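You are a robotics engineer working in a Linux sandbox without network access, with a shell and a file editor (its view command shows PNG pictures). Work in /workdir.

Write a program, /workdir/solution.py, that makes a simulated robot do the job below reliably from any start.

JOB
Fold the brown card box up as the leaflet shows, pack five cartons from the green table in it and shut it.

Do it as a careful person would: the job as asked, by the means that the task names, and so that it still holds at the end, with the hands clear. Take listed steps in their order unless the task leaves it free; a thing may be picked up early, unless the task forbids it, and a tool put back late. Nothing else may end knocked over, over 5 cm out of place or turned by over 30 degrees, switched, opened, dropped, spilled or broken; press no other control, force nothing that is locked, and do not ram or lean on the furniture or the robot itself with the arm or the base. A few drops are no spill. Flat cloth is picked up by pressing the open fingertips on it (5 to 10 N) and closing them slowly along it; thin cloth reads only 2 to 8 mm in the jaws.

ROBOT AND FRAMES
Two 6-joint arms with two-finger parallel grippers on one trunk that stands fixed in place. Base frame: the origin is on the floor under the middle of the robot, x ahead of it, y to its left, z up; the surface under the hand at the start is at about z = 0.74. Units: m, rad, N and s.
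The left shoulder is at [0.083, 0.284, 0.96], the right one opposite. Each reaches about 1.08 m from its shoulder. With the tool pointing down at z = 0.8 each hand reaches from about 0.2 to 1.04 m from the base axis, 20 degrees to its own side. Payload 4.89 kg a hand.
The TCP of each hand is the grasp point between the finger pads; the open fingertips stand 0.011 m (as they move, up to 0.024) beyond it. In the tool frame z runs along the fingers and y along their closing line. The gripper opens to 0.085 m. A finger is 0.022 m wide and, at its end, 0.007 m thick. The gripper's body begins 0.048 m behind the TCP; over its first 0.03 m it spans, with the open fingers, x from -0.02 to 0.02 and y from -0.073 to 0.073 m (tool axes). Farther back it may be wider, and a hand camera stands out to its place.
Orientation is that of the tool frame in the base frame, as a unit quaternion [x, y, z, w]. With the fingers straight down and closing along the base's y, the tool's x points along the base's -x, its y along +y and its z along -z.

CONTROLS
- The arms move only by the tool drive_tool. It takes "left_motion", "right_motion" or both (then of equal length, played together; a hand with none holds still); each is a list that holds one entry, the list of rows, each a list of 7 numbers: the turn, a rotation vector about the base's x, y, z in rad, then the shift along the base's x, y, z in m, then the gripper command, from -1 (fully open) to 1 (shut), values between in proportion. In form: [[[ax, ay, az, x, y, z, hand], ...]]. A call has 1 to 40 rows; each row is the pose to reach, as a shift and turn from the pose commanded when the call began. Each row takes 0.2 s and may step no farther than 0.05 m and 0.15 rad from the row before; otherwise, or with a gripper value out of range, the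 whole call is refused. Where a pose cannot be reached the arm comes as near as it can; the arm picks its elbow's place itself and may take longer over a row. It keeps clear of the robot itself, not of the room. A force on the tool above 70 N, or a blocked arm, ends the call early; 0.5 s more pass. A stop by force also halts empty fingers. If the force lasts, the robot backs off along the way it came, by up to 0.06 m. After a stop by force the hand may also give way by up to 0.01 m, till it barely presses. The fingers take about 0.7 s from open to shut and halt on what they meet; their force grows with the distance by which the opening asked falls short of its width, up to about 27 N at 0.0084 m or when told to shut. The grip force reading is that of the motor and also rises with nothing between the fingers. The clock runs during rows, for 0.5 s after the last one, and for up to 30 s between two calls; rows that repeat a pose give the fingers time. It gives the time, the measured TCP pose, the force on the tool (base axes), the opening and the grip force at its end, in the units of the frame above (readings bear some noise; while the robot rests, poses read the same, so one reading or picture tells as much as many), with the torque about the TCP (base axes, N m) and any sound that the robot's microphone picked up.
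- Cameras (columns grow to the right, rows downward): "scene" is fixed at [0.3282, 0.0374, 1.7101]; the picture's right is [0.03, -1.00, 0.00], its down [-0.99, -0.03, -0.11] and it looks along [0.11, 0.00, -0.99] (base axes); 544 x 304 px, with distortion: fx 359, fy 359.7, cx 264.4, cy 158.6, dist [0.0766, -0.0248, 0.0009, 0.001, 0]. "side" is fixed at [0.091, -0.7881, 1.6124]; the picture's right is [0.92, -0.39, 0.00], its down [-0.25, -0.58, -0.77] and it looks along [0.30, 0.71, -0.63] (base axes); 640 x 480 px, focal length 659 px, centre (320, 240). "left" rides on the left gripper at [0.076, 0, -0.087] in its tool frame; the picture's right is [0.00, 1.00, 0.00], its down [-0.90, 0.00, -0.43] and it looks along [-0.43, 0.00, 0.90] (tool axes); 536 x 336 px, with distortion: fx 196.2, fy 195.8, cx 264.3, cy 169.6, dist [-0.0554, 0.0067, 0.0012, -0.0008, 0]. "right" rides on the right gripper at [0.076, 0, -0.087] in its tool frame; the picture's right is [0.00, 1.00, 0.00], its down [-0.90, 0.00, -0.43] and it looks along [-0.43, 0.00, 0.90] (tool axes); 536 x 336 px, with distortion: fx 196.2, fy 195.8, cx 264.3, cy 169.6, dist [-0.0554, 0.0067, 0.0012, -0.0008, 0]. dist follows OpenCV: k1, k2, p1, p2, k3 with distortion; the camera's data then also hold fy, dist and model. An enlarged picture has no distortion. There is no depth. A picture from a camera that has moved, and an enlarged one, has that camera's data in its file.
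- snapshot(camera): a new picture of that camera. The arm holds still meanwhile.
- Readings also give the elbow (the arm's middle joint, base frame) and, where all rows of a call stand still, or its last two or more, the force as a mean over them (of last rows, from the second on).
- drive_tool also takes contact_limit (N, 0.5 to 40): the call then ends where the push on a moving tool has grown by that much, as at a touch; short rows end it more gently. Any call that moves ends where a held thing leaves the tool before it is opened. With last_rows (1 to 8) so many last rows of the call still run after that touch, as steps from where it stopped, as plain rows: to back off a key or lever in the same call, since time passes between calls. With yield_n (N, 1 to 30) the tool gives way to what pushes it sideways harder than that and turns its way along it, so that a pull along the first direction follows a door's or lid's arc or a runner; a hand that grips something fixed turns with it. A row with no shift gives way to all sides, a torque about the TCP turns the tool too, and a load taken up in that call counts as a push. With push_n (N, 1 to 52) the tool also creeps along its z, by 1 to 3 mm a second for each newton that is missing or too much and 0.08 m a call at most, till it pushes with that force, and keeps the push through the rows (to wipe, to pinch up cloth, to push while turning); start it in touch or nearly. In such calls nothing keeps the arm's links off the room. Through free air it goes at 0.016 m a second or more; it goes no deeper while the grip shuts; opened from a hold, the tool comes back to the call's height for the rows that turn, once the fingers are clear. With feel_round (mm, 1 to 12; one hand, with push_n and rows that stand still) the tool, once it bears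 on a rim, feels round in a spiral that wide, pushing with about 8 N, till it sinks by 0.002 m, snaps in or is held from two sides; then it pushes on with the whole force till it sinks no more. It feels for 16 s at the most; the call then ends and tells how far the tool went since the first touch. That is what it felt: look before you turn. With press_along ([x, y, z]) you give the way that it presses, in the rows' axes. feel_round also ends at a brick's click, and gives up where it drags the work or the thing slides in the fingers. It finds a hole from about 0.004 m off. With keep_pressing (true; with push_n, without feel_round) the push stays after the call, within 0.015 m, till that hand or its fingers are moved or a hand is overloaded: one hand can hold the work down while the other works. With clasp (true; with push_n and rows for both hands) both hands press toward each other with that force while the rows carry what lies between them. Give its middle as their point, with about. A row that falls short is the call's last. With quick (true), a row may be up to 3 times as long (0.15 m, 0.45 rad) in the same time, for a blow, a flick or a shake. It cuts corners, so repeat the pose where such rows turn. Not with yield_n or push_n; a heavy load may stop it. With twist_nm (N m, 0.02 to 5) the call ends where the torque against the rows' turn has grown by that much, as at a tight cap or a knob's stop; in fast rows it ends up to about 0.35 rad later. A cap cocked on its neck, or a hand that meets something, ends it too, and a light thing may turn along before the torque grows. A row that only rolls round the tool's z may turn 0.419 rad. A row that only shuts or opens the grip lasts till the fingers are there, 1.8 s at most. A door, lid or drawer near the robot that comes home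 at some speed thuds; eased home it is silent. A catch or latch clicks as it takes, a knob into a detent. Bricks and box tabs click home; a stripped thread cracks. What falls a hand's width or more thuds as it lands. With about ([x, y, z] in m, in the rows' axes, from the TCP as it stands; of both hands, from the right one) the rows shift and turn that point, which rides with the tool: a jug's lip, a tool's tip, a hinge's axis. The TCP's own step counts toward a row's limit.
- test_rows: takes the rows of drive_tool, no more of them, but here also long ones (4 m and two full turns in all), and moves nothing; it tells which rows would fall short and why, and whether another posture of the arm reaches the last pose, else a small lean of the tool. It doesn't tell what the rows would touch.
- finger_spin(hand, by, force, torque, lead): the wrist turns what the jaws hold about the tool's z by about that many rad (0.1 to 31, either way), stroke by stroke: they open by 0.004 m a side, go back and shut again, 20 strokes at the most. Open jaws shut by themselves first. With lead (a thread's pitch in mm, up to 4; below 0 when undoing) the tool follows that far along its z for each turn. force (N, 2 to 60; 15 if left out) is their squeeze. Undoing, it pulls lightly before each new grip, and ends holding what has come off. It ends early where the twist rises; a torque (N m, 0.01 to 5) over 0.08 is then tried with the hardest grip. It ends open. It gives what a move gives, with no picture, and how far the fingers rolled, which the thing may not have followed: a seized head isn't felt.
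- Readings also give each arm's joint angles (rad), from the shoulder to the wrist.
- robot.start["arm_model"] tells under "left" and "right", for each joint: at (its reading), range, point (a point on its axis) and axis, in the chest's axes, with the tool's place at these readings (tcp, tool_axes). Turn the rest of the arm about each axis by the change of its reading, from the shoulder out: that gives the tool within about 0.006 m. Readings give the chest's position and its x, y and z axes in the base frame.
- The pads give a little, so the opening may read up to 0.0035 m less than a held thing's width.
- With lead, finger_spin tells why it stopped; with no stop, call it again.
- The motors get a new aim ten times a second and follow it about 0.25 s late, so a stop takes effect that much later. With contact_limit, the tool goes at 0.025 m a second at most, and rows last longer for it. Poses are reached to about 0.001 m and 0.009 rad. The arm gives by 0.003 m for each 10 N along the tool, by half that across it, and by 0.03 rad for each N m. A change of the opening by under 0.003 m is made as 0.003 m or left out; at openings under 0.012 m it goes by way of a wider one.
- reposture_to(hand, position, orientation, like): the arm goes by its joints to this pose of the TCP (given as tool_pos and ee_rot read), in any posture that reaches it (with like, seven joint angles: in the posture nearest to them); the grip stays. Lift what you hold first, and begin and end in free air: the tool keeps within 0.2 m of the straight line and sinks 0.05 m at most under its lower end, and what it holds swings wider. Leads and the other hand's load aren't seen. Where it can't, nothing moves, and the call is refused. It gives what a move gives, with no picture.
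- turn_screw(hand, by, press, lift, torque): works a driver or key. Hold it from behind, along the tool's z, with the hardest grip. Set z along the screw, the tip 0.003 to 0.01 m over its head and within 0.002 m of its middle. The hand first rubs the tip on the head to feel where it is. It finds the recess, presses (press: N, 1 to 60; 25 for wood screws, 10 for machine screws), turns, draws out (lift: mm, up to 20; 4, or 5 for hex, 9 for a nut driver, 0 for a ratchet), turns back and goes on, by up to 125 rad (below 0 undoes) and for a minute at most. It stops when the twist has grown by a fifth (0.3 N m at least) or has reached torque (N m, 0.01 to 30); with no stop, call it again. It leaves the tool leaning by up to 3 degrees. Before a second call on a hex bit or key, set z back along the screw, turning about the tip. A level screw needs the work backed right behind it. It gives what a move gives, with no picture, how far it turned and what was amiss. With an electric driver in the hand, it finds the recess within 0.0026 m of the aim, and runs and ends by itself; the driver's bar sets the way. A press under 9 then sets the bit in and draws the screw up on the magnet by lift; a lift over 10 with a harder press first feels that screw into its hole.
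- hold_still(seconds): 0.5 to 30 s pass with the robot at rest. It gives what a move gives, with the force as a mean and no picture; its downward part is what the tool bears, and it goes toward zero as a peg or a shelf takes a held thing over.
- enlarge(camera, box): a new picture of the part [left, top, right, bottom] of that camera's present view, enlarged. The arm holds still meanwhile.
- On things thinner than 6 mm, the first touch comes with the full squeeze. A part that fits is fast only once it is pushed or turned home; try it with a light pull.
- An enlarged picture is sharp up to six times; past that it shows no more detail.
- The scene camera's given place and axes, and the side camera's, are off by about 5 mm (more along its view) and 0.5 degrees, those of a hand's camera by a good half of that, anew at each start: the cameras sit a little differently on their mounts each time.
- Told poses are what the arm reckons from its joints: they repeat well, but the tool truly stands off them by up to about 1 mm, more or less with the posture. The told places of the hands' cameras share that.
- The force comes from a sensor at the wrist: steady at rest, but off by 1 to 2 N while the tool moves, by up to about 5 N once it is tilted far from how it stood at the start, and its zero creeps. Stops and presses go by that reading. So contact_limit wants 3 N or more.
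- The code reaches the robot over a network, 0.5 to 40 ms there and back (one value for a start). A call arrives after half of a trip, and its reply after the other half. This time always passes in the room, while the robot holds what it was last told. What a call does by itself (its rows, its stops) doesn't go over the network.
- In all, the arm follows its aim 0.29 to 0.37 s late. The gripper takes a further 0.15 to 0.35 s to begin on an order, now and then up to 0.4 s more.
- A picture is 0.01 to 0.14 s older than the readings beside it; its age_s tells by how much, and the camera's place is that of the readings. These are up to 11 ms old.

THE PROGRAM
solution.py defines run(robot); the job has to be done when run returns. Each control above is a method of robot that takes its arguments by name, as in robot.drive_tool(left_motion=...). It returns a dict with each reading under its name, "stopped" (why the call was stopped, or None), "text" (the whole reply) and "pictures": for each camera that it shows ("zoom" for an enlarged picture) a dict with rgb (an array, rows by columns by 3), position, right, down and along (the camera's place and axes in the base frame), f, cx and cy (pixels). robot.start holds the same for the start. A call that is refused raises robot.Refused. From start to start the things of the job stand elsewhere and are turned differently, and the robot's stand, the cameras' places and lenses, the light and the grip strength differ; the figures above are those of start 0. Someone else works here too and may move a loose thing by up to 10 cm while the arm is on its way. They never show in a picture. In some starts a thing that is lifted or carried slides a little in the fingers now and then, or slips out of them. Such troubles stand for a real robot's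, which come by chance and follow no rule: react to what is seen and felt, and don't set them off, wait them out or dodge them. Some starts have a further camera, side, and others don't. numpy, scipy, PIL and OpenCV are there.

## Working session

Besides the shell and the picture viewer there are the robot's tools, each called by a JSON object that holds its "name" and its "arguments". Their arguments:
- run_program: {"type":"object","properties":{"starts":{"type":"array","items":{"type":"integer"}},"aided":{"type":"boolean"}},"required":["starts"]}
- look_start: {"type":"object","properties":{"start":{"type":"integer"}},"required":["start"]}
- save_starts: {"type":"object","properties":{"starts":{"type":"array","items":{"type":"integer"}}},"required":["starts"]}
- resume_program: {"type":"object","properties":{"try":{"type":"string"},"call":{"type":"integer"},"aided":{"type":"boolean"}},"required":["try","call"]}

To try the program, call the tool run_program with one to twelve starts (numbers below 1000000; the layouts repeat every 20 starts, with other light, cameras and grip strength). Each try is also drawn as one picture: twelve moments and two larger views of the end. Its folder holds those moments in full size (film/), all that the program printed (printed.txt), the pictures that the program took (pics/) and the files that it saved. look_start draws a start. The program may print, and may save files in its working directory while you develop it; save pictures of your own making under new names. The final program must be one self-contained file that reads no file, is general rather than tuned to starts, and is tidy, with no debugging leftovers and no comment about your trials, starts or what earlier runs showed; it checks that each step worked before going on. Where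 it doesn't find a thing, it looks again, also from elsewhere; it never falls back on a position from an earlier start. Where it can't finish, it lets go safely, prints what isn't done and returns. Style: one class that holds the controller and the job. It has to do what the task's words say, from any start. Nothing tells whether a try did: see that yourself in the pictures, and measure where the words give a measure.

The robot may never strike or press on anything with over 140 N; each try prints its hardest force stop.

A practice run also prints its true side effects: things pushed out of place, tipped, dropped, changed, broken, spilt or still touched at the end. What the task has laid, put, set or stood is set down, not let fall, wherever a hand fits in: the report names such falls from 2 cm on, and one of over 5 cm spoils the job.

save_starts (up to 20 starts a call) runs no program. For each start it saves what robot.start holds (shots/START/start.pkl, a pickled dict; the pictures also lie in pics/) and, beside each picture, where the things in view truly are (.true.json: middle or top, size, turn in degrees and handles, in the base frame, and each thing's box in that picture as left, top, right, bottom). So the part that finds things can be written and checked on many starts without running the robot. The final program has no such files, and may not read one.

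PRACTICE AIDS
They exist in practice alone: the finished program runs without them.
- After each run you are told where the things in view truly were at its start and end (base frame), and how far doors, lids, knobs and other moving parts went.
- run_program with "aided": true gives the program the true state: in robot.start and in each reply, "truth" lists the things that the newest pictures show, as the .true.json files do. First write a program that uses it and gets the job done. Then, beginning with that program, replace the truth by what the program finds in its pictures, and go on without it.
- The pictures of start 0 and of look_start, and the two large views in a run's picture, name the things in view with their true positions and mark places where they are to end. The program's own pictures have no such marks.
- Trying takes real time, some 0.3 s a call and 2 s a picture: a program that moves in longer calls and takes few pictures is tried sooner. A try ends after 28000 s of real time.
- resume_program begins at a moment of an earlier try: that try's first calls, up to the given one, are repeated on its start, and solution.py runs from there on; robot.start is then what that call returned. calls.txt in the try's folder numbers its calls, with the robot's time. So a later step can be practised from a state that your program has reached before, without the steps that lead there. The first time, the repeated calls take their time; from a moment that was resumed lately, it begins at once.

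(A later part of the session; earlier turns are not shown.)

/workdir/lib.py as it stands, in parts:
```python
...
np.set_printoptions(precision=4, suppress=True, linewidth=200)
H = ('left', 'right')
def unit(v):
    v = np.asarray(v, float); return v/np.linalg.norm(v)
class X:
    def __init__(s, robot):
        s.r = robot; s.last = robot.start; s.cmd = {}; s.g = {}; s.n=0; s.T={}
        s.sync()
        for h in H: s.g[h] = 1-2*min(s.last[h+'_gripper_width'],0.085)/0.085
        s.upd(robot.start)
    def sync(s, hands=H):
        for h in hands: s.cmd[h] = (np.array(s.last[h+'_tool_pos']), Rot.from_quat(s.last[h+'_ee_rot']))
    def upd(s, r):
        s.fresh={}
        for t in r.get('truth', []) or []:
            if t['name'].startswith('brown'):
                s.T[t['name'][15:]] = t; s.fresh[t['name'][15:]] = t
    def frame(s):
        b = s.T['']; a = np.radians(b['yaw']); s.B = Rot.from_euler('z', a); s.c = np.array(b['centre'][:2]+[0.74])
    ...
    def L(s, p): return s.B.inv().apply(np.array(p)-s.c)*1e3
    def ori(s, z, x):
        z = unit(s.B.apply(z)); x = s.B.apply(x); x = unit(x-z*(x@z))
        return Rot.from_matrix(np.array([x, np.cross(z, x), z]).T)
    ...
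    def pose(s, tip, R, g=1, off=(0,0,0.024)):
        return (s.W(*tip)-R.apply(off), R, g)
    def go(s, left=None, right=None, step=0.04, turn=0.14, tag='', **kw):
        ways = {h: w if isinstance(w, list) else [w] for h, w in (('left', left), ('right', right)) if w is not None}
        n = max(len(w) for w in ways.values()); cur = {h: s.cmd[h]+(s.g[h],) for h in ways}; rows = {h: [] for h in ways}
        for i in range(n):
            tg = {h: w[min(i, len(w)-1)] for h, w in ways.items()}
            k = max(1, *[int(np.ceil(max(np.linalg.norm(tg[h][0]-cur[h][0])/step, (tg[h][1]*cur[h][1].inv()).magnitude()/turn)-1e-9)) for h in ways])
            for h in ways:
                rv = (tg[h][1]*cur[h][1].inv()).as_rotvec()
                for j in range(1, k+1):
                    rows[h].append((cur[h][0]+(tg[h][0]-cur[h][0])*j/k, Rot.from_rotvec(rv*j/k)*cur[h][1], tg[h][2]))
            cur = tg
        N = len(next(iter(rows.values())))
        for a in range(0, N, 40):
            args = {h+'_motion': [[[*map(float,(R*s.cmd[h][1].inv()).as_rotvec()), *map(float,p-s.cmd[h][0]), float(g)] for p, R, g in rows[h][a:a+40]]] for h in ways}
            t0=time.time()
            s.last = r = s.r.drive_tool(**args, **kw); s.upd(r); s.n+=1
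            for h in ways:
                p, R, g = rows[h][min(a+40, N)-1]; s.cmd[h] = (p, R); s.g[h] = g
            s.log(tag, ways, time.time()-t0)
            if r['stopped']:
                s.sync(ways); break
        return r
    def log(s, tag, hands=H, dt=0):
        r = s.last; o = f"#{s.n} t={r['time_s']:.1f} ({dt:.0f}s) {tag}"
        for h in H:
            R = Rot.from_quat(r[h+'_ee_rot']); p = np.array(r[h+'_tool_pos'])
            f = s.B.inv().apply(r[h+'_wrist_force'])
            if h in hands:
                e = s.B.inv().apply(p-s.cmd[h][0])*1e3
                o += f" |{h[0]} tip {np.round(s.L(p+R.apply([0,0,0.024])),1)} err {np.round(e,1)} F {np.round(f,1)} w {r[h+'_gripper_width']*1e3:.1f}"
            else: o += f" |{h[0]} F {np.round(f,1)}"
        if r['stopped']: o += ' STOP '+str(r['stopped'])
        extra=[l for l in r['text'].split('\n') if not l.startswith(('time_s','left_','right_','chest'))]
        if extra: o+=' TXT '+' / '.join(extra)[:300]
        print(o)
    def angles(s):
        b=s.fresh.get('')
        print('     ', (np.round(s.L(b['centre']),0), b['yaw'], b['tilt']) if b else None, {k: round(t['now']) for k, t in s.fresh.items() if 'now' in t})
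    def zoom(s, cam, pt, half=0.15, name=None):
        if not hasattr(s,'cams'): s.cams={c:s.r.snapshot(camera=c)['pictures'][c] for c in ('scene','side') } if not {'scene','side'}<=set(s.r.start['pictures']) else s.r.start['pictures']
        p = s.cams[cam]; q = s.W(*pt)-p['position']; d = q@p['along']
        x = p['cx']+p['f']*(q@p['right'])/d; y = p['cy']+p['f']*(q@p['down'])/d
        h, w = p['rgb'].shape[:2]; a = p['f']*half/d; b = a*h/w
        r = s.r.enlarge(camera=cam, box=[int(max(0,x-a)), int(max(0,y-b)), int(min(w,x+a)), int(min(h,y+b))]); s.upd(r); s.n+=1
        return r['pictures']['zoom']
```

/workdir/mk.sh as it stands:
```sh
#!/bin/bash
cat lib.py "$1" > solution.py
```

{"name": "run_program", "arguments": {"starts": [14], "aided": true}}

```text
start 14: the program ran to its end; ended at 18 s after 18 calls; force stops 0; side effects: post box is still touched; picture: runs/004_start14/film.png
truly, at the start (base frame, m): brown card box middle [0.545, -0.071, 0.741], turned -86.0 degrees; carton middle [0.485, 0.217, 0.751], turned -31.0 degrees; brown card box inside top [0.546, -0.071, 0.743], turned -86.0 degrees; carton middle [0.656, 0.24, 0.751], turned -30.0 degrees; carton middle [0.602, -0.372, 0.751], turned -33.0 degrees; carton middle [0.624, -0.258, 0.751], turned 27.0 degrees; carton middle [0.653, 0.136, 0.751], turned -16.0 degrees; brown card box left side middle [0.537, 0.047, 0.741], turned to 0.0 degrees (shut 90.0, open 0.0); brown card box left back ear middle [0.613, 0.052, 0.741], turned to 0.0 degrees (shut 90.0, open 0.0); brown card box left front ear middle [0.457, 0.042, 0.741], turned to -0.0 degrees (shut 90.0, open 0.0); brown card box left lid wing middle [0.689, 0.046, 0.741], turned to 0.0 degrees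 (shut 90.0, open 0.0); brown card box back wall middle [0.622, -0.066, 0.741], turned to -0.0 degrees (shut 90.0, open 0.0); brown card box front wall middle [0.467, -0.076, 0.741], turned to -0.0 degrees (shut 90.0, open 0.0); brown card box right back ear middle [0.629, -0.185, 0.741], turned to 0.0 degrees (shut 90.0, open 0.0); brown card box wall top middle [0.442, -0.078, 0.741], turned to -0.0 degrees (shut 90.0, open 0.0); brown card box right lid wing middle [0.703, -0.169, 0.741], turned to 0.0 degrees (shut 90.0, open 0.0)
truly, at the end (base frame, m): brown card box middle [0.545, -0.071, 0.741], turned -86.0 degrees; carton middle [0.485, 0.217, 0.751], turned -31.0 degrees; brown card box inside top [0.546, -0.071, 0.743], turned -86.0 degrees; carton middle [0.656, 0.24, 0.751], turned -30.0 degrees; carton middle [0.602, -0.372, 0.751], turned -33.0 degrees; carton middle [0.624, -0.258, 0.751], turned 27.0 degrees; carton middle [0.653, 0.136, 0.751], turned -16.0 degrees; brown card box right side middle [0.552, -0.19, 0.741], turned to -0.0 degrees (shut 90.0, open 0.0); brown card box front wall middle [0.467, -0.076, 0.741], turned to 0.0 degrees (shut 90.0, open 0.0); brown card box back wall middle [0.622, -0.066, 0.741], turned to -0.0 degrees (shut 90.0, open 0.0); brown card box right back ear middle [0.629, -0.185, 0.742], turned to 0.0 degrees (shut 90.0, open 0.0); brown card box right front ear middle [0.473, -0.195, 0.742], turned to 0.0 degrees (shut 90.0, open 0.0); brown card box left side middle [0.537, 0.047, 0.741], turned to 0.0 degrees (shut 90.0, open 0.0); brown card box wall top middle [0.442, -0.078, 0.741], turned to -0.0 degrees (shut 90.0, open 0.0); brown card box left back ear middle [0.613, 0.052, 0.742], turned to 0.0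 degrees (shut 90.0, open 0.0); brown card box left front ear middle [0.457, 0.042, 0.741], turned to -0.0 degrees (shut 90.0, open 0.0)
truly, parts that move: brown card box left side turns from 90 (shut) to 0 (open) degrees: 0 at the start, 0 to 0 on the way, 0 at the end; brown card box left back ear turns from 90 (shut) to 0 (open) degrees: 0 at the start, 0 to 0 on the way, 0 at the end; brown card box left front ear turns from 90 (shut) to 0 (open) degrees: -0 at the start, -0 to -0 on the way, -0 at the end; brown card box left lid wing turns from 90 (shut) to 0 (open) degrees: 0 at the start, 0 to 0 on the way, 0 at the end; brown card box back wall turns from 90 (shut) to 0 (open) degrees: -0 at the start, -0 to -0 on the way, -0 at the end; brown card box front wall turns from 90 (shut) to 0 (open) degrees: -0 at the start, -0 to -0 on the way, 0 at the end; brown card box right back ear turns from 90 (shut) to 0 (open) degrees: 0 at the start, 0 to 0 on the way, 0 at the end; brown card box wall top turns from 90 (shut) to 0 (open) degrees: -0 at the start, -0 to -0 on the way, -0 at the end
 far along as the tool got TXT left joints allow a turn about the tool's z of: [3.491, -2.443] / stopped in row 11 (left hand): the force on the tool changed by as much as was asked; the commanded pose now lies on the row's line, as far along as the tool got
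#8 t=11.1 (1s) stay |l tip [-10.1   0.    4.2] err [0. 0. 0.] F [ 0.1 -1.   1.9] w 0.0 |r F [0.2 0.2 0.2] TXT left joints allow a turn about the tool's z of: [3.491, -2.443]
#9 t=13.3 (4s) touch edge |l F [ 0.4 -0.1  0.4] |r tip [147.1   0.3   1.7] err [7.2 0.2 1. ] F [-1.   0.9  2.2] w 0.0 STOP stopped in row 8 (right hand): the force on the tool changed by as much as was asked; the commanded pose now lies on the row's line, as far along as the tool got TXT right joints allow a turn about the tool's z of: [2.967, -2.967] / stopped in row 8 (right hand): the force on the tool changed by as much as was asked; the commanded pose now lies on the row's line, as far along as the tool got
#11 t=14.3 (2s) arc |l F [ 0.1 -0.3  0. ] |r tip [147.6  -0.4   3.4] err [ 0.6 -0.4 -1.2] F [-0.3  1.1 -0.6] w 0.0 TXT right joints allow a turn about the tool's z of: [2.967, -2.967]
      (array([0., 0., 2.]), -86.0, 0) {'right side': 0, 'front wall': 0, 'back wall': 0, 'right back ear': 0, 'right front ear': 0, 'left side': 0, 'wall top': 0, 'left back ear': 0, 'left front ear': 0}
#13 t=15.4 (2s) arc |l F [-0.1 -0.3  0.1] |r tip [147.8  -0.2   7.5] err [ 1.4 -0.2 -1. ] F [0.9 0.  0.1] w 0.0 TXT right joints allow a turn about the tool's z of: [2.967, -2.967]
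      (array([0., 0., 2.]), -86.0, 0) {'right side': 0, 'front wall': 0, 'back wall': 0, 'right back ear': 0, 'right front ear': 0, 'left side': 0, 'wall top': 0, 'left back ear': 0, 'left front ear': 0}
#15 t=16.8 (2s) arc |l F [-0.  -0.4 -0.1] |r tip [145.5  -0.2  14.8] err [ 1.1 -0.2 -1.3] F [ 0.2  0.3 -0.4] w 0.0 TXT right joints allow a turn about the tool's z of: [2.967, -2.967]
      (array([0., 0., 2.]), -86.0, 0) {'right side': 0, 'front wall': 0, 'back wall': 0, 'right back ear': 0, 'right front ear': 0, 'left side': 0, 'wall top': 0, 'left back ear': 0, 'left front ear': 0}
#17 t=18.3 (2s) arc |l F [-0.1 -0.4  0.2] |r tip [141.7   0.3  22.7] err [ 0.6  0.3 -0.5] F [-0.2 -0.2 -0.9] w 0.0 TXT right joints allow a turn about the tool's z of: [2.967, -3.142]
      (array([0., 0., 1.]), -86.0, 0) {'right side': 0, 'front wall': 0, 'back wall': 0, 'right back ear': 0, 'right front ear': 0, 'left side': 0, 'wall top': 0, 'left back ear': 0, 'left front ear': 0}
```

```bash
cd /workdir; cat $(ls -d runs/* | tail -1)/printed.txt
```

```text
#1 t=2.3 (2s) above |l tip [-9.8 -1.  79.9] err [ 0.3 -1.  -0.1] F [-0.  -0.4 -0.7] w 0.0 |r tip [159.5   0.1  79.8] err [-0.5  0.1 -0.2] F [ 0.6  0.2 -0.2] w 0.0 TXT left joints allow a turn about the tool's z of: [3.491, -2.443] / right joints allow a turn about the tool's z of: [2.967, -2.967]
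time_s: 2.3
left_tool_pos: [0.5428, -0.0532, 0.8425]
left_ee_rot: [-0.035, 0.985, -0.171, 0.005]
left_wrist_force: [-0.4, 0.0, -0.7]
left_wrist_torque: [-0.06, 0.01, 0.03]
left_gripper_width: 0.0
left_grip_force: 24.7
left_joint angles: [0.468, 0.546, 0.0, 1.787, 2.515, 1.278, 0.567]
left_elbow: [0.2542, 0.3139, 1.3229]
right_tool_pos: [0.5562, -0.2301, 0.8438]
right_ee_rot: [-0.033, 0.999, 0.0, 0.0]
right_wrist_force: [0.2, -0.6, -0.2]
right_wrist_torque: [0.12, 0.02, 0.01]
right_gripper_width: 0.0
right_grip_force: 24.0
right_joint angles: [0.11, 0.326, 0.0, 2.028, 2.354, 1.571, 0.044]
right_elbow: [0.195, -0.3981, 1.363]
left joints allow a turn about the tool's z of: [3.491, -2.443]
right joints allow a turn about the tool's z of: [2.967, -2.967]
chest position: [-0.0002, 0.0001, 0.9599]
chest axes: [[1.0, -0.0001, 0.0], [0.0001, 1.0, 0.0], [0.0, 0.0, 1.0]] dict_keys([])
#2 t=3.3 (1s) near |l tip [-9.7 -0.2 15.1] err [ 0.4 -0.2  0.1] F [ 0.1 -0.5 -0.6] w 0.0 |r tip [160.2   0.1  15.2] err [0.2 0.1 0.2] F [0.8 0.2 0.2] w 0.0 TXT left joints allow a turn about the tool's z of: [3.491, -2.443] / right joints allow a turn about the tool's z of: [2.967, -2.967]
#4 t=5.9 (2s) touch table |l F [ 0.3 -0.3 -0.7] |r tip [160.2   0.1  -0.3] err [0.2 0.1 7.7] F [-0.2  0.1  1. ] w 0.0 STOP stopped in row 10 (right hand): the force on the tool changed by as much as was asked; the commanded pose now lies on the row's line, as far along as the tool got TXT right joints allow a turn about the tool's z of: [2.967, -2.967] / stopped in row 10 (right hand): the force on the tool changed by as much as was asked; the commanded pose now lies on the row's line, as far along as the tool got
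#5 t=6.7 (1s) stay |l F [ 0.4 -0.4 -0.6] |r tip [160.3   0.1  -0.3] err [ 0.1 -0.   0. ] F [-0.  -0.1  0.5] w 0.0 TXT right joints allow a turn about the tool's z of: [2.967, -2.967]
#6 t=7.5 (1s) up 1 |l F [ 0.3 -0.3 -0.6] |r tip [160.4   0.2   0.8] err [0.4 0.2 0.1] F [-0.1  0.1 -0.2] w 0.0 TXT right joints allow a turn about the tool's z of: [2.967, -2.967]
#7 t=10.3 (3s) touch floor |l tip [-10.1   0.    4.2] err [-0.1 -0.  12.1] F [ 0.3 -0.7  1.5] w 0.0 |r F [0.1 0.2 0.1] STOP stopped in row 11 (left hand): the force on the tool changed by as much as was asked; the commanded pose now lies on the row's line, as far along as the tool got TXT left joints allow a turn about the tool's z of: [3.491, -2.443] / stopped in row 11 (left hand): the force on the tool changed by as much as was asked; the commanded pose now lies on the row's line, as far along as the tool got
#8 t=11.1 (1s) stay |l tip [-10.1   0.    4.2] err [0. 0. 0.] F [ 0.1 -1.   1.9] w 0.0 |r F [0.2 0.2 0.2] TXT left joints allow a turn about the tool's z of: [3.491, -2.443]
#9 t=13.3 (4s) touch edge |l F [ 0.4 -0.1  0.4] |r tip [147.1   0.3   1.7] err [7.2 0.2 1. ] F [-1.   0.9  2.2] w 0.0 STOP stopped in row 8 (right hand): the force on the tool changed by as much as was asked; the commanded pose now lies on the row's line, as far along as the tool got TXT right joints allow a turn about the tool's z of: [2.967, -2.967] / stopped in row 8 (right hand): the force on the tool changed by as much as was asked; the commanded pose now lies on the row's line, as far along as the tool got
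#11 t=14.3 (2s) arc |l F [ 0.1 -0.3  0. ] |r tip [147.6  -0.4   3.4] err [ 0.6 -0.4 -1.2] F [-0.3  1.1 -0.6] w 0.0 TXT right joints allow a turn about the tool's z of: [2.967, -2.967]
      (array([0., 0., 2.]), -86.0, 0) {'right side': 0, 'front wall': 0, 'back wall': 0, 'right back ear': 0, 'right front ear': 0, 'left side': 0, 'wall top': 0, 'left back ear': 0, 'left front ear': 0}
#13 t=15.4 (2s) arc |l F [-0.1 -0.3  0.1] |r tip [147.8  -0.2   7.5] err [ 1.4 -0.2 -1. ] F [0.9 0.  0.1] w 0.0 TXT right joints allow a turn about the tool's z of: [2.967, -2.967]
      (array([0., 0., 2.]), -86.0, 0) {'right side': 0, 'front wall': 0, 'back wall': 0, 'right back ear': 0, 'right front ear': 0, 'left side': 0, 'wall top': 0, 'left back ear': 0, 'left front ear': 0}
#15 t=16.8 (2s) arc |l F [-0.  -0.4 -0.1] |r tip [145.5  -0.2  14.8] err [ 1.1 -0.2 -1.3] F [ 0.2  0.3 -0.4] w 0.0 TXT right joints allow a turn about the tool's z of: [2.967, -2.967]
      (array([0., 0., 2.]), -86.0, 0) {'right side': 0, 'front wall': 0, 'back wall': 0, 'right back ear': 0, 'right front ear': 0, 'left side': 0, 'wall top': 0, 'left back ear': 0, 'left front ear': 0}
#17 t=18.3 (2s) arc |l F [-0.1 -0.4  0.2] |r tip [141.7   0.3  22.7] err [ 0.6  0.3 -0.5] F [-0.2 -0.2 -0.9] w 0.0 TXT right joints allow a turn about the tool's z of: [2.967, -3.142]
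      (array([0., 0., 1.]), -86.0, 0) {'right side': 0, 'front wall': 0, 'back wall': 0, 'right back ear': 0, 'right front ear': 0, 'left side': 0, 'wall top': 0, 'left back ear': 0, 'left front ear': 0}
```

```bash
cd /workdir; cat > mont.py <<'EOF'
#!/usr/bin/env python3
# usage: mont.py [run prefix or -] [cols] [width] [first] [last] [glob]
import sys,glob,numpy as np,cv2
a=sys.argv[1:]+[None]*6
d=sorted(glob.glob('runs/*'))[-1] if a[0] in(None,'-') else sorted(glob.glob('runs/'+a[0]+'*'))[0]
cols=int(a[1] or 3);w=int(a[2] or 520)
fs=[f for f in sorted(glob.glob(d+'/'+(a[5] or 'pics/*.png'))) if '/000_' not in f]
print(d,len(fs))
fs=fs[int(a[3] or 0):(int(a[4]) if a[4] and a[4]!='-' else None)]
ims=[]
for f in fs:
    i=cv2.imread(f);i=cv2.resize(i,(w,int(i.shape[0]*w/i.shape[1])),interpolation=cv2.INTER_AREA)
    i=(255*(i/255.)**0.75).astype(np.uint8)
    cv2.putText(i,f.split('/')[-1][:-4],(4,16),0,0.5,(0,255,255),1);ims.append(i)
rows=[]
for k in range(0,len(ims),cols):
    r=ims[k:k+cols];h=max(i.shape[0] for i in r)
    r=[np.pad(i,((0,h-i.shape[0]),(0,0),(0,0))) for i in r]+[np.zeros((h,w,3),np.uint8)]*(cols-len(r))
    rows.append(np.hstack(r))
cv2.imwrite('m1.png',np.vstack(rows))
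EOF
chmod +x mont.py; ./mont.py - 3 520
```

```text
runs/004_start14 6
```

View /workdir/m1.png

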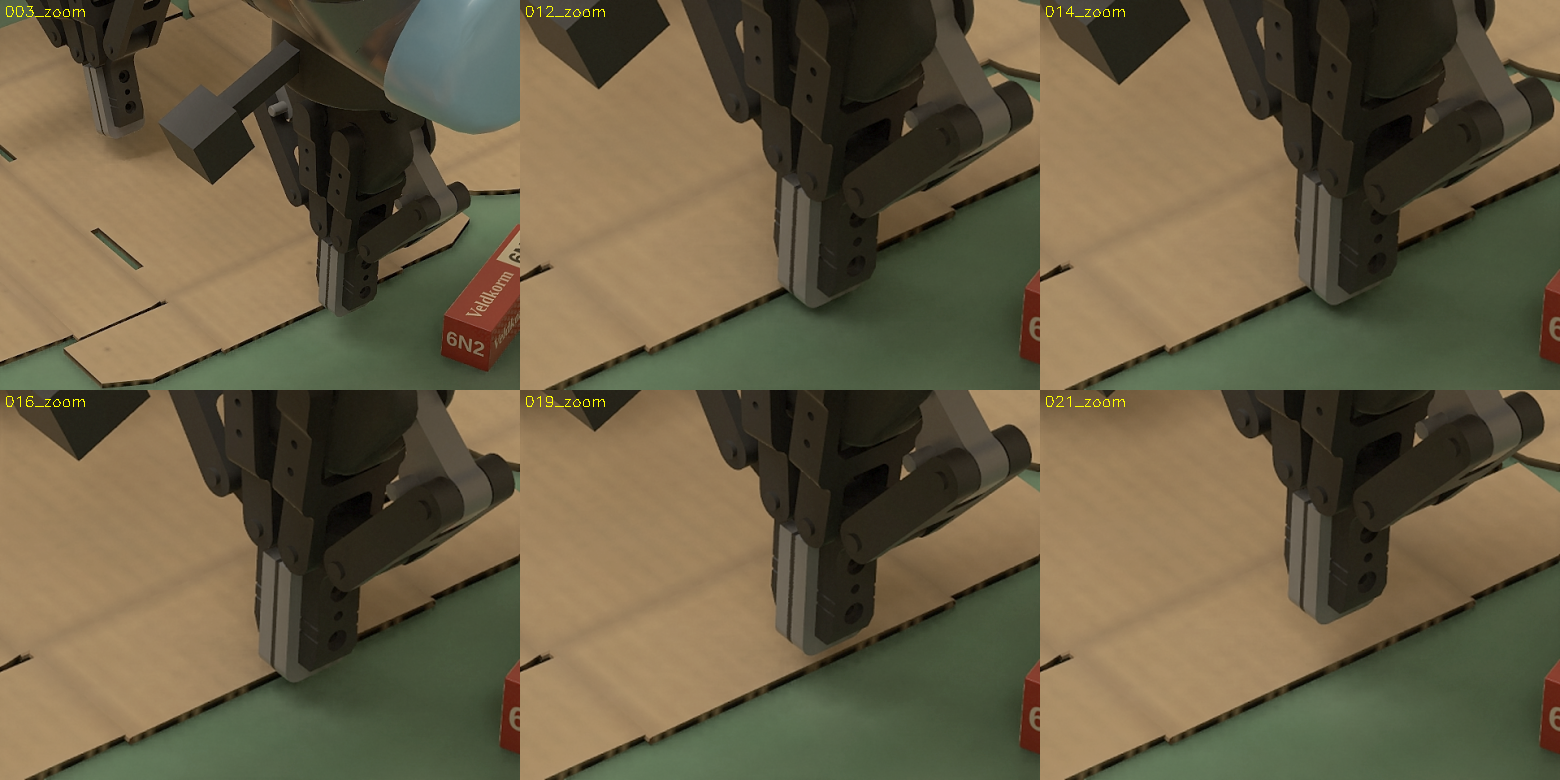

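```bash
cd /workdir; python3 - <<'EOF'
s=open('lib.py').read()
s=s.replace("H = ('left', 'right')","""H = ('left', 'right')
_f=open('log.txt','w')
def print(*a): _f.write(' '.join(map(str,a))+'\\n'); _f.flush()
def fm(v,n=1): return '['+' '.join(f'{x:.{n}f}' for x in v)+']'""")
s=s.replace("""tip {np.round(s.L(p+R.apply([0,0,0.024])),1)} err {np.round(e,1)} F {np.round(f,1)}""","""tip {fm(s.L(p+R.apply([0,0,0.024])))} e {fm(e)} F {fm(f)}""").replace("F {np.round(f,1)}","F {fm(f)}")
s=s.replace("' STOP '+str(r['stopped'])","' STOP '+str(r['stopped'])[11:75]")
s=s.replace("('time_s','left_','right_','chest')","('time_s','left','right','chest','stopped')")
s=s.replace("""(np.round(s.L(b['centre']),0), b['yaw'], b['tilt']) if b else None, {k: round(t['now']) for k, t in s.fresh.items() if 'now' in t})""","""(fm(s.L(b['centre']),0), b['yaw'], b['tilt']) if b else None, ' '.join(f"{''.join(w[0] for w in k.split())}={t['now']:.0f}" for k, t in sorted(s.fresh.items()) if 'now' in t))""")
s=s.replace("f\"#{s.n} t={r['time_s']:.1f} ({dt:.0f}s) {tag}\"","f\"#{s.n} t={r['time_s']:.0f} {tag}\"")
open('lib.py','w').write(s)
EOF
cat > lg <<'EOF'
#!/bin/bash
d=$(ls -d runs/${1}* | tail -1); cat $(find $d -name log.txt); grep -A12 Traceback $d/printed.txt | tail -12
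EOF
chmod +x lg
cat > e2.py <<'EOF'
def run(robot):
    s = X(robot); s.frame()
    t=np.radians(20)
    RL = s.ori([np.sin(t),0,-np.cos(t)], [0,-1,0]); RR = s.ori([0,0,-1],[0,-1,0])
    RS = s.ori([0,0,-1],[1,0,0])
    s.go(left=s.pose((-10,0,80),RL), right=s.pose((158,0,80),RS), tag='above')
    s.go(left=s.pose((-10,0,10),RL), right=s.pose((158,0,10),RS), tag='near')
    s.go(left=s.pose((-10,0,-1),RL), step=0.002, tag='press floor')
    s.go(left=s.pose((-10,0,-3),RL), step=0.002, tag='press floor')
    s.go(right=s.pose((158,0,0),RS), step=0.002, tag='down')
    for u in (153,152,151):
        s.go(right=s.pose((u,0,0),RS), step=0.002, tag='in')
    for a in (3,6,12,20):
        a=np.radians(a)
        s.go(right=s.pose((u-45*(1-np.cos(a)),0,45*np.sin(a)),RS), step=0.002, tag='arc')
        s.zoom('side',(130,0,10),0.06); s.angles()
    s.go(right=s.pose((165,0,30),RS), tag='away')
    s.zoom('side',(130,0,10),0.06); s.angles()
    # inner pad of the outer finger
    off=(0,-0.0425,0.011)
    t=np.radians(8)
    RR = s.ori([-np.sin(t),0,-np.cos(t)],[0,-1,0])
    if (s.B.inv().apply(RR.apply([0,1,0])))[0]>0: off=(0,0.0425,0.011)
    s.go(right=s.pose((146,0,40),RR,-1,off), tag='above')
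    s.go(right=s.pose((146,0,6),RR,-1,off), tag='near')
    s.go(right=s.pose((146,0,-5),RR,-1,off), step=0.001, contact_limit=3, tag='touch')
    z=s.L(s.cmd['right'][0]+RR.apply(off))[2]; print('z',z)
    for u in (142,141,140):
        s.go(right=s.pose((u,0,z),RR,-1,off), step=0.002, tag='in')
    for a in (3,6,12,20):
        a=np.radians(a)
        s.go(right=s.pose((u-45*(1-np.cos(a)),0,z+45*np.sin(a)),RR,-1,off), step=0.002, tag='arc')
        s.zoom('side',(130,0,10),0.06); s.angles()
EOF
./mk.sh e2.py
```

```text
(no output)
```

{"name": "run_program", "arguments": {"starts": [14], "aided": true}}

```text
start 14: the program ran to its end; ended at 30 s after 32 calls; force stops 0; side effects: post box is still touched; picture: runs/005_start14/film.png
truly, at the start (base frame, m): brown card box middle [0.545, -0.071, 0.741], turned -86.0 degrees; carton middle [0.485, 0.217, 0.751], turned -31.0 degrees; brown card box inside top [0.546, -0.071, 0.743], turned -86.0 degrees; carton middle [0.656, 0.24, 0.751], turned -30.0 degrees; carton middle [0.602, -0.372, 0.751], turned -33.0 degrees; carton middle [0.624, -0.258, 0.751], turned 27.0 degrees; carton middle [0.653, 0.136, 0.751], turned -16.0 degrees; brown card box left side middle [0.537, 0.047, 0.741], turned to 0.0 degrees (shut 90.0, open 0.0); brown card box left back ear middle [0.613, 0.052, 0.741], turned to 0.0 degrees (shut 90.0, open 0.0); brown card box left front ear middle [0.457, 0.042, 0.741], turned to -0.0 degrees (shut 90.0, open 0.0); brown card box left lid wing middle [0.689, 0.046, 0.741], turned to 0.0 degrees (shut 90.0, open 0.0); brown card box back wall middle [0.622, -0.066, 0.741], turned to -0.0 degrees (shut 90.0, open 0.0); brown card box front wall middle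 [0.467, -0.076, 0.741], turned to -0.0 degrees (shut 90.0, open 0.0); brown card box right back ear middle [0.629, -0.185, 0.741], turned to 0.0 degrees (shut 90.0, open 0.0); brown card box wall top middle [0.442, -0.078, 0.741], turned to -0.0 degrees (shut 90.0, open 0.0); brown card box right lid wing middle [0.703, -0.169, 0.741], turned to 0.0 degrees (shut 90.0, open 0.0)
truly, at the end (base frame, m): brown card box middle [0.545, -0.071, 0.741], turned -86.0 degrees; carton middle [0.485, 0.217, 0.751], turned -31.0 degrees; brown card box inside top [0.547, -0.071, 0.743], turned -86.0 degrees; carton middle [0.656, 0.24, 0.751], turned -30.0 degrees; carton middle [0.602, -0.372, 0.751], turned -33.0 degrees; carton middle [0.624, -0.258, 0.751], turned 27.0 degrees; carton middle [0.653, 0.136, 0.751], turned -16.0 degrees; brown card box right side middle [0.552, -0.19, 0.742], turned to 0.8 degrees (shut 90.0, open 0.0); brown card box back wall middle [0.622, -0.066, 0.741], turned to 0.0 degrees (shut 90.0, open 0.0); brown card box front wall middle [0.468, -0.076, 0.742], turned to 0.0 degrees (shut 90.0, open 0.0); brown card box right back ear middle [0.629, -0.185, 0.742], turned to 0.0 degrees (shut 90.0, open 0.0); brown card box right front ear middle [0.473, -0.195, 0.742], turned to -0.0 degrees (shut 90.0, open 0.0); brown card box left side middle [0.537, 0.048, 0.742], turned to 0.0 degrees (shut 90.0, open 0.0); brown card box wall top middle [0.442, -0.077, 0.742], turned to -0.0 degrees (shut 90.0, open 0.0); brown card box left back ear middle [0.614, 0.053, 0.742], turned to 0.0 degrees (shut 90.0, open 0.0); brown card box left front ear middle [0.458, 0.043, 0.742], turned to 0.0 degrees (shut 90.0, open 0.0)
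truly, parts that move: brown card box left side turns from 90 (shut) to 0 (open) degrees: 0 at the start, 0 to 0 on the way, 0 at the end; brown card box left back ear turns from 90 (shut) to 0 (open) degrees: 0 at the start, 0 to 0 on the way, 0 at the end; brown card box left front ear turns from 90 (shut) to 0 (open) degrees: -0 at the start, -0 to -0 on the way, 0 at the end; brown card box left lid wing turns from 90 (shut) to 0 (open) degrees: 0 at the start, 0 to 0 on the way, 0 at the end; brown card box back wall turns from 90 (shut) to 0 (open) degrees: -0 at the start, -0 to -0 on the way, 0 at the end; brown card box front wall turns from 90 (shut) to 0 (open) degrees: -0 at the start, -0 to -0 on the way, 0 at the end; brown card box right back ear turns from 90 (shut) to 0 (open) degrees: 0 at the start, 0 to 0 on the way, 0 at the end; brown card box wall top turns from 90 (shut) to 0 (open) degrees: -0 at the start, -0 to -0 on the way, -0 at the end
```

```bash
cd /workdir; ./lg; ./mont.py - 5 320
```

```text
#1 t=3 above |l tip [-9.8 -0.2 80.0] e [0.3 -0.1 0.0] F [-0.0 -0.1 -0.6] w 0.0 |r tip [158.2 0.0 80.2] e [0.2 -0.0 0.2] F [0.4 0.5 -0.1] w 0.0
#2 t=4 near |l tip [-9.7 -0.3 10.0] e [0.3 -0.3 0.0] F [0.2 -0.2 -0.5] w 0.0 |r tip [158.1 -0.4 10.4] e [0.1 -0.4 0.4] F [0.5 -0.0 0.1] w 0.0
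#3 t=6 press floor |l tip [-9.9 -0.2 3.4] e [0.0 -0.2 4.3] F [-1.0 -2.9 10.4] w 0.0 |r F [0.3 -0.4 0.1]
#4 t=7 press floor |l tip [-9.9 -0.2 3.3] e [0.0 -0.2 6.2] F [-1.4 -3.8 13.4] w 0.0 |r F [0.3 -0.3 0.1]
#5 t=8 down |l F [-1.4 -3.9 13.7] |r tip [157.8 0.0 0.4] e [-0.2 -0.0 0.4] F [-0.3 0.6 0.5] w 0.0
#6 t=10 in |l F [-1.5 -3.4 13.7] |r tip [152.9 0.2 0.0] e [-0.1 0.1 0.0] F [0.7 -0.2 -0.3] w 0.0
#7 t=10 in |l F [-1.4 -3.5 13.2] |r tip [152.9 0.1 0.1] e [0.8 0.0 0.1] F [3.1 0.3 -0.2] w 0.0
#8 t=11 in |l F [-1.6 -3.6 13.4] |r tip [152.8 0.1 0.3] e [1.7 0.1 0.3] F [6.0 0.4 -0.2] w 0.0
#9 t=12 arc |l F [-1.5 -3.5 13.3] |r tip [152.5 -0.1 2.7] e [1.3 -0.1 0.3] F [6.0 0.9 -0.9] w 0.0
      ('[0 0 1]', -86.0, 0) bw=0 fw=-0 lbe=0 lfe=-0 ls=0 rbe=0 rfe=-0 rs=3 wt=-0
#11 t=13 arc |l F [-1.9 -3.6 13.6] |r tip [152.6 0.1 4.6] e [1.6 0.1 -0.1] F [5.9 1.5 -1.2] w 0.0
      ('[0 0 1]', -86.0, 0) bw=0 fw=-0 lbe=0 lfe=-0 ls=0 rbe=0 rfe=-0 rs=6 wt=-0
#13 t=14 arc |l F [-1.7 -3.2 13.5] |r tip [150.2 -0.5 9.6] e [0.1 -0.6 0.2] F [0.0 0.6 -0.6] w 0.0
      ('[0 0 1]', -86.0, 0) bw=0 fw=-0 lbe=0 lfe=-0 ls=0 rbe=0 rfe=-0 rs=0 wt=-0
#15 t=16 arc |l F [-1.5 -3.2 13.5] |r tip [148.7 -0.4 15.3] e [0.3 -0.5 -0.1] F [0.1 0.3 0.0] w 0.0
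      ('[0 0 1]', -86.0, 0) bw=0 fw=-0 lbe=0 lfe=-0 ls=0 rbe=0 rfe=-0 rs=0 wt=-0
#17 t=17 away |l F [-2.0 -3.2 13.4] |r tip [164.6 0.3 30.5] e [-0.4 0.2 0.5] F [-0.2 -0.1 0.0] w 0.0
      ('[0 0 1]', -86.0, 0) bw=0 fw=-0 lbe=0 lfe=-0 ls=0 rbe=0 rfe=-0 rs=0 wt=-0
#19 t=20 above |l F [-1.5 -2.8 13.3] |r tip [102.2 -0.0 33.3] e [0.1 -0.1 0.3] F [0.9 0.3 0.0] w 85.1
#20 t=21 near |l F [-1.3 -3.5 13.4] |r tip [101.9 -0.1 -0.5] e [-0.2 -0.0 0.5] F [0.7 1.1 0.1] w 85.1
#21 t=23 touch |l F [0.7 -0.8 2.0] |r tip [101.6 -0.0 -6.7] e [-0.5 -0.0 5.3] F [0.2 0.7 0.4] w 85.1 STOP row 8 (right hand): the force on the tool changed by as much as 
z 0.2921944530399622
#22 t=24 in |l F [0.1 -0.9 2.3] |r tip [98.8 -0.1 -6.4] e [0.7 -0.1 0.3] F [0.0 0.1 0.4] w 85.1
#23 t=25 in |l F [0.5 -0.6 2.2] |r tip [97.5 -0.1 -6.7] e [0.4 -0.1 0.0] F [0.6 0.3 0.4] w 85.1
#24 t=25 in |l F [-0.3 -0.5 2.2] |r tip [97.0 -0.1 -6.7] e [0.9 -0.1 0.0] F [2.4 0.4 0.0] w 85.1
#25 t=26 arc |l F [-0.3 -0.5 2.4] |r tip [97.1 -0.2 -4.3] e [1.0 -0.2 0.0] F [1.2 0.2 -0.2] w 85.1
      ('[0 0 1]', -86.0, 0) bw=0 fw=0 lbe=0 lfe=0 ls=0 rbe=0 rfe=-0 rs=2 wt=-0
#27 t=28 arc |l F [-0.9 -0.2 2.2] |r tip [96.4 -0.2 -2.7] e [0.5 -0.3 -0.7] F [2.9 0.3 -1.3] w 85.1
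      ('[0 0 2]', -86.0, 0) bw=-0 fw=0 lbe=0 lfe=0 ls=0 rbe=0 rfe=-0 rs=5 wt=-0
#29 t=29 arc |l F [-0.8 -0.1 2.4] |r tip [95.9 -0.2 3.1] e [0.8 -0.2 0.4] F [0.1 1.0 -0.1] w 85.1
      ('[0 0 1]', -86.0, 0) bw=0 fw=0 lbe=0 lfe=0 ls=0 rbe=0 rfe=-0 rs=1 wt=-0
#31 t=30 arc |l F [-0.6 0.0 2.5] |r tip [93.8 -0.2 8.4] e [0.4 -0.2 -0.3] F [1.0 0.8 -0.5] w 85.1
      ('[0 0 1]', -86.0, 0) bw=0 fw=0 lbe=0 lfe=0 ls=0 rbe=0 rfe=-0 rs=1 wt=-0
runs/005_start14 9
```

View /workdir/m1.png

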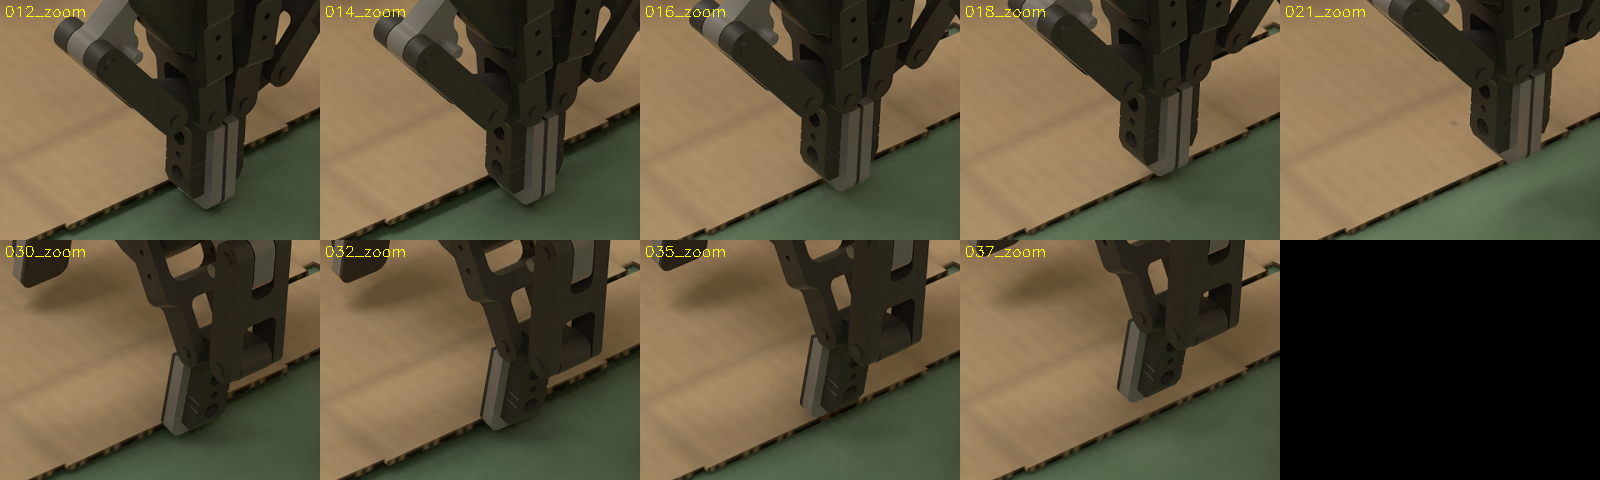

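```bash
cd /workdir; sed -i 's/s.sync(ways); break/s.sync(); break/' lib.py; cat > e3.py <<'EOF'
def run(robot):
    s = X(robot); s.frame()
    t=np.radians(20)
    RL = s.ori([np.sin(t),0,-np.cos(t)], [0,-1,0])
    RS = s.ori([0,0,-1],[1,0,0])
    s.go(left=s.pose((-30,0,80),RL), right=s.pose((158,0,80),RS), tag='above')
    s.go(left=s.pose((-30,0,10),RL), right=s.pose((158,0,10),RS), tag='near')
    s.go(left=s.pose((-30,0,-10),RL), step=0.003, tag='press floor')
    def trial(R,g,off,z,squeeze,angs):
        s.go(right=s.pose((150,0,40),R,g,off), tag='above')
        s.go(right=s.pose((147,0,z+4),R,g,off), tag='above')
        s.go(right=[s.pose((147,0,z),R,g,off),s.pose((141.8-squeeze,0,z),R,g,off)], step=0.002, tag='in')
        a0=0
        for a1 in angs:
            w=[]
            for a in np.radians(np.arange(a0+3,a1+1,3)):
                r=45.3-squeeze
                w.append(s.pose((96.5+r*np.cos(a)+(1.4-z)*np.sin(a),0,1.4+r*np.sin(a)-(1.4-z)*np.cos(a)),R,g,off))
            a0=a1
            s.go(right=w, tag=f'arc {a1}')
        s.zoom('side',(130,0,10),0.06); s.angles()
        p=s.L(s.cmd['right'][0]+R.apply(off))
        s.go(right=s.pose((150,0,p[2]+5),R,g,off), tag='away')
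        s.zoom('side',(130,0,10),0.06); s.angles()
        return s.T['right side']['now']>3
    for sq in (4,):
        print('side face',sq)
        if trial(RS,1,(-0.011,0,0.024),-0.3,sq,(6,9,12,15,21,30)): return
    for t,sq in ((3,4),(15,5)):
        print('pad',t,sq)
        t=np.radians(t)
        RR = s.ori([-np.sin(t),0,-np.cos(t)],[0,-1,0])
        if trial(RR,-1,(0,0.0425,0.011),-0.3+4.3*np.sin(t),sq,(6,12,18,30)): return
EOF
./mk.sh e3.py
```

```text
(no output)
```

{"name": "run_program", "arguments": {"starts": [14], "aided": true}}

```text
start 14: the program ran to its end; ended at 17 s after 15 calls; force stops 0; side effects: post box is still touched; picture: runs/006_start14/film.png
truly, at the start (base frame, m): brown card box middle [0.545, -0.071, 0.741], turned -86.0 degrees; carton middle [0.485, 0.217, 0.751], turned -31.0 degrees; brown card box inside top [0.546, -0.071, 0.743], turned -86.0 degrees; carton middle [0.656, 0.24, 0.751], turned -30.0 degrees; carton middle [0.602, -0.372, 0.751], turned -33.0 degrees; carton middle [0.624, -0.258, 0.751], turned 27.0 degrees; carton middle [0.653, 0.136, 0.751], turned -16.0 degrees; brown card box left side middle [0.537, 0.047, 0.741], turned to 0.0 degrees (shut 90.0, open 0.0); brown card box left back ear middle [0.613, 0.052, 0.741], turned to 0.0 degrees (shut 90.0, open 0.0); brown card box left front ear middle [0.457, 0.042, 0.741], turned to -0.0 degrees (shut 90.0, open 0.0); brown card box left lid wing middle [0.689, 0.046, 0.741], turned to 0.0 degrees (shut 90.0, open 0.0); brown card box back wall middle [0.622, -0.066, 0.741], turned to -0.0 degrees (shut 90.0, open 0.0); brown card box front wall middle [0.467, -0.076, 0.741], turned to -0.0 degrees (shut 90.0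, open 0.0); brown card box right back ear middle [0.629, -0.185, 0.741], turned to 0.0 degrees (shut 90.0, open 0.0); brown card box wall top middle [0.442, -0.078, 0.741], turned to -0.0 degrees (shut 90.0, open 0.0); brown card box right lid wing middle [0.703, -0.169, 0.741], turned to 0.0 degrees (shut 90.0, open 0.0)
truly, at the end (base frame, m): brown card box middle [0.545, -0.071, 0.741], turned -86.0 degrees; carton middle [0.485, 0.217, 0.751], turned -31.0 degrees; brown card box inside top [0.547, -0.071, 0.743], turned -86.0 degrees; carton middle [0.656, 0.24, 0.751], turned -30.0 degrees; carton middle [0.602, -0.372, 0.751], turned -33.0 degrees; carton middle [0.624, -0.258, 0.751], turned 27.0 degrees; carton middle [0.653, 0.136, 0.751], turned -16.0 degrees; brown card box right side middle [0.553, -0.19, 0.745], turned to 8.0 degrees (shut 90.0, open 0.0); brown card box left side middle [0.537, 0.048, 0.741], turned to 0.0 degrees (shut 90.0, open 0.0); brown card box back wall middle [0.622, -0.066, 0.741], turned to 0.0 degrees (shut 90.0, open 0.0); brown card box front wall middle [0.468, -0.076, 0.741], turned to -0.0 degrees (shut 90.0, open 0.0); brown card box right back ear middle [0.629, -0.185, 0.745], turned to 0.0 degrees (shut 90.0, open 0.0); brown card box right front ear middle [0.473, -0.195, 0.745], turned to -0.0 degrees (shut 90.0, open 0.0); brown card box wall top middle [0.442, -0.078, 0.742], turned to -0.0 degrees (shut 90.0, open 0.0); brown card box left back ear middle [0.614, 0.052, 0.741], turned to 0.0 degrees (shut 90.0, open 0.0); brown card box left front ear middle [0.458, 0.042, 0.742], turned to -0.0 degrees (shut 90.0, open 0.0)
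truly, parts that move: brown card box left side turns from 90 (shut) to 0 (open) degrees: 0 at the start, 0 to 0 on the way, 0 at the end; brown card box left back ear turns from 90 (shut) to 0 (open) degrees: 0 at the start, 0 to 0 on the way, 0 at the end; brown card box left front ear turns from 90 (shut) to 0 (open) degrees: -0 at the start, -0 to -0 on the way, -0 at the end; brown card box left lid wing turns from 90 (shut) to 0 (open) degrees: 0 at the start, 0 to 0 on the way, 0 at the end; brown card box back wall turns from 90 (shut) to 0 (open) degrees: -0 at the start, -0 to -0 on the way, 0 at the end; brown card box front wall turns from 90 (shut) to 0 (open) degrees: -0 at the start, -0 to -0 on the way, -0 at the end; brown card box right back ear turns from 90 (shut) to 0 (open) degrees: 0 at the start, 0 to 0 on the way, 0 at the end; brown card box wall top turns from 90 (shut) to 0 (open) degrees: -0 at the start, -0 to -0 on the way, -0 at the end
```

```bash
cd /workdir; ./lg
```

```text
#1 t=3 above |l tip [-29.6 -0.5 80.3] e [0.6 -0.4 0.3] F [-0.0 -0.3 -0.3] w 0.0 |r tip [157.8 -0.1 79.9] e [-0.2 -0.1 -0.1] F [0.3 0.6 0.2] w 0.0
#2 t=4 near |l tip [-29.3 -0.1 11.1] e [0.7 -0.1 1.0] F [0.3 -0.3 -0.7] w 0.0 |r tip [158.4 -0.2 10.0] e [0.4 -0.2 0.0] F [0.1 -0.4 -0.3] w 0.0
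#3 t=6 press floor |l tip [-29.6 0.1 3.0] e [0.1 0.1 12.9] F [-4.0 -7.3 29.3] w 0.0 |r F [-0.0 -0.4 0.1]
side face 4
#4 t=8 above |l F [-4.0 -6.9 29.0] |r tip [160.9 0.4 39.7] e [-0.1 0.4 -0.3] F [-0.2 -0.1 0.4] w 0.0
#5 t=9 above |l F [-3.9 -7.6 29.8] |r tip [157.6 0.9 3.9] e [-0.5 0.9 0.2] F [0.4 0.2 0.9] w 0.0
#6 t=11 in |l F [-4.1 -6.8 29.1] |r tip [152.9 0.8 -0.1] e [3.8 0.8 0.2] F [13.1 0.8 2.6] w 0.0
#7 t=12 arc 6 |l F [-4.3 -6.8 29.4] |r tip [152.7 0.9 3.3] e [3.6 0.8 -0.7] F [13.0 1.4 0.0] w 0.0
#8 t=12 arc 9 |l F [-4.5 -6.6 29.2] |r tip [152.3 1.1 5.6] e [3.4 1.0 -0.6] F [12.6 1.5 -0.4] w 0.0
#9 t=13 arc 12 |l F [-4.6 -6.5 29.4] |r tip [152.2 0.6 7.6] e [3.6 0.5 -0.7] F [11.7 2.0 -0.6] w 0.0
#10 t=14 arc 15 |l F [-4.6 -6.8 29.3] |r tip [151.7 0.8 9.7] e [3.5 0.7 -0.7] F [11.0 2.1 -0.8] w 0.0
#11 t=15 arc 21 |l F [-4.6 -6.6 29.2] |r tip [150.6 0.9 13.8] e [3.6 0.8 -0.8] F [11.7 0.9 -0.1] w 0.0
#12 t=16 arc 30 |l F [-4.7 -6.3 28.9] |r tip [147.8 0.9 21.1] e [3.4 0.8 0.5] F [10.3 1.1 1.9] w 0.0
      ('[0 0 1]', -86.0, 0) bw=0 fw=-0 lbe=0 lfe=-0 ls=0 rbe=0 rfe=-0 rs=28 wt=-0
#14 t=17 away |l F [-4.9 -6.4 29.3] |r tip [160.7 0.2 25.8] e [-0.3 0.1 0.2] F [-0.2 0.0 0.1] w 0.0
      ('[0 0 1]', -86.0, 0) bw=0 fw=-0 lbe=0 lfe=-0 ls=0 rbe=0 rfe=-0 rs=8 wt=-0
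```

```bash
cd /workdir; python3 - <<'EOF'
s=open('lib.py').read()
s=s.replace("        s.upd(robot.start)\n","        s.upd(robot.start)\n        if '' not in s.T: s.upd(robot.snapshot(camera='scene'))\n")
s=s.replace("if not hasattr(s,'cams'): s.cams={c:s.r.snapshot(camera=c)['pictures'][c] for c in ('scene','side') } if not {'scene','side'}<=set(s.r.start['pictures']) else s.r.start['pictures']","if not hasattr(s,'cams'): s.cams=dict(s.r.start['pictures'])\n        if cam not in s.cams: s.cams[cam]=s.r.snapshot(camera=cam)['pictures'][cam]; s.n+=1")
open('lib.py','w').write(s)
EOF
cat > e4.py <<'EOF'
def run(robot):
    s = X(robot); s.frame()
    t=np.radians(20)
    RL = s.ori([np.sin(t),0,-np.cos(t)], [0,-1,0])
    R = s.ori([0,0,-1],[1,0,0]); g=1; off=(-0.011,0,0.024)
    s.go(left=s.pose((-30,0,80),RL), right=s.pose((158,0,80),R), tag='above')
    s.go(left=s.pose((-30,0,10),RL), right=s.pose((158,0,10),R), tag='near')
    s.go(left=s.pose((-30,0,-8),RL), step=0.003, tag='press floor')
    P=lambda r,a,h: s.pose((96.5+r*np.cos(np.radians(a))+h*np.sin(np.radians(a)),0,1.4+r*np.sin(np.radians(a))-h*np.cos(np.radians(a))),R,g,off)
    s.go(right=[s.pose((146,0,0),R,g,off),P(41.3,0,1.4)], step=0.002, tag='in')
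    s.go(right=[P(41.3,a,1.4) for a in range(3,46,3)], tag='arc')
    s.zoom('side',(130,0,10),0.1); s.angles()
    s.go(right=s.pose((150,0,32),R,g,off), tag='away')
    s.zoom('side',(130,0,10),0.1); s.angles()
    for top in (60,90,110,125,140,160):
        a0=s.T['right side']['now']
        def Q(a):
            if a>=90: return P(38,a,1.4)
            a=np.radians(a); return s.pose((96.5+45*np.cos(a)+1.4*np.sin(a),0,max(0.5,1.4+45*np.sin(a)-7)),R,g,off)
        q=Q(a0); 
        s.go(right=[(q[0]+s.B.apply([0.01,0,0.03]),R,g),(q[0]+s.B.apply([0.01,0,0]),R,g),q], tag='to wall')
        r=s.go(right=[Q(a) for a in np.linspace(a0,top,int((top-a0)/5)+2)], tag=f'arc {top}')
        s.zoom('side',(110,0,20),0.1); s.angles()
        s.go(right=[Q(a) for a in np.linspace(top,max(top-50,20),5)], tag='back')
        s.zoom('side',(110,0,20),0.1); s.angles()
        if top in (90,125):
            robot.hold_still(seconds=20); s.n+=1;  s.zoom('side',(110,0,20),0.1); s.angles()
EOF
./mk.sh e4.py
```

```text
(no output)
```

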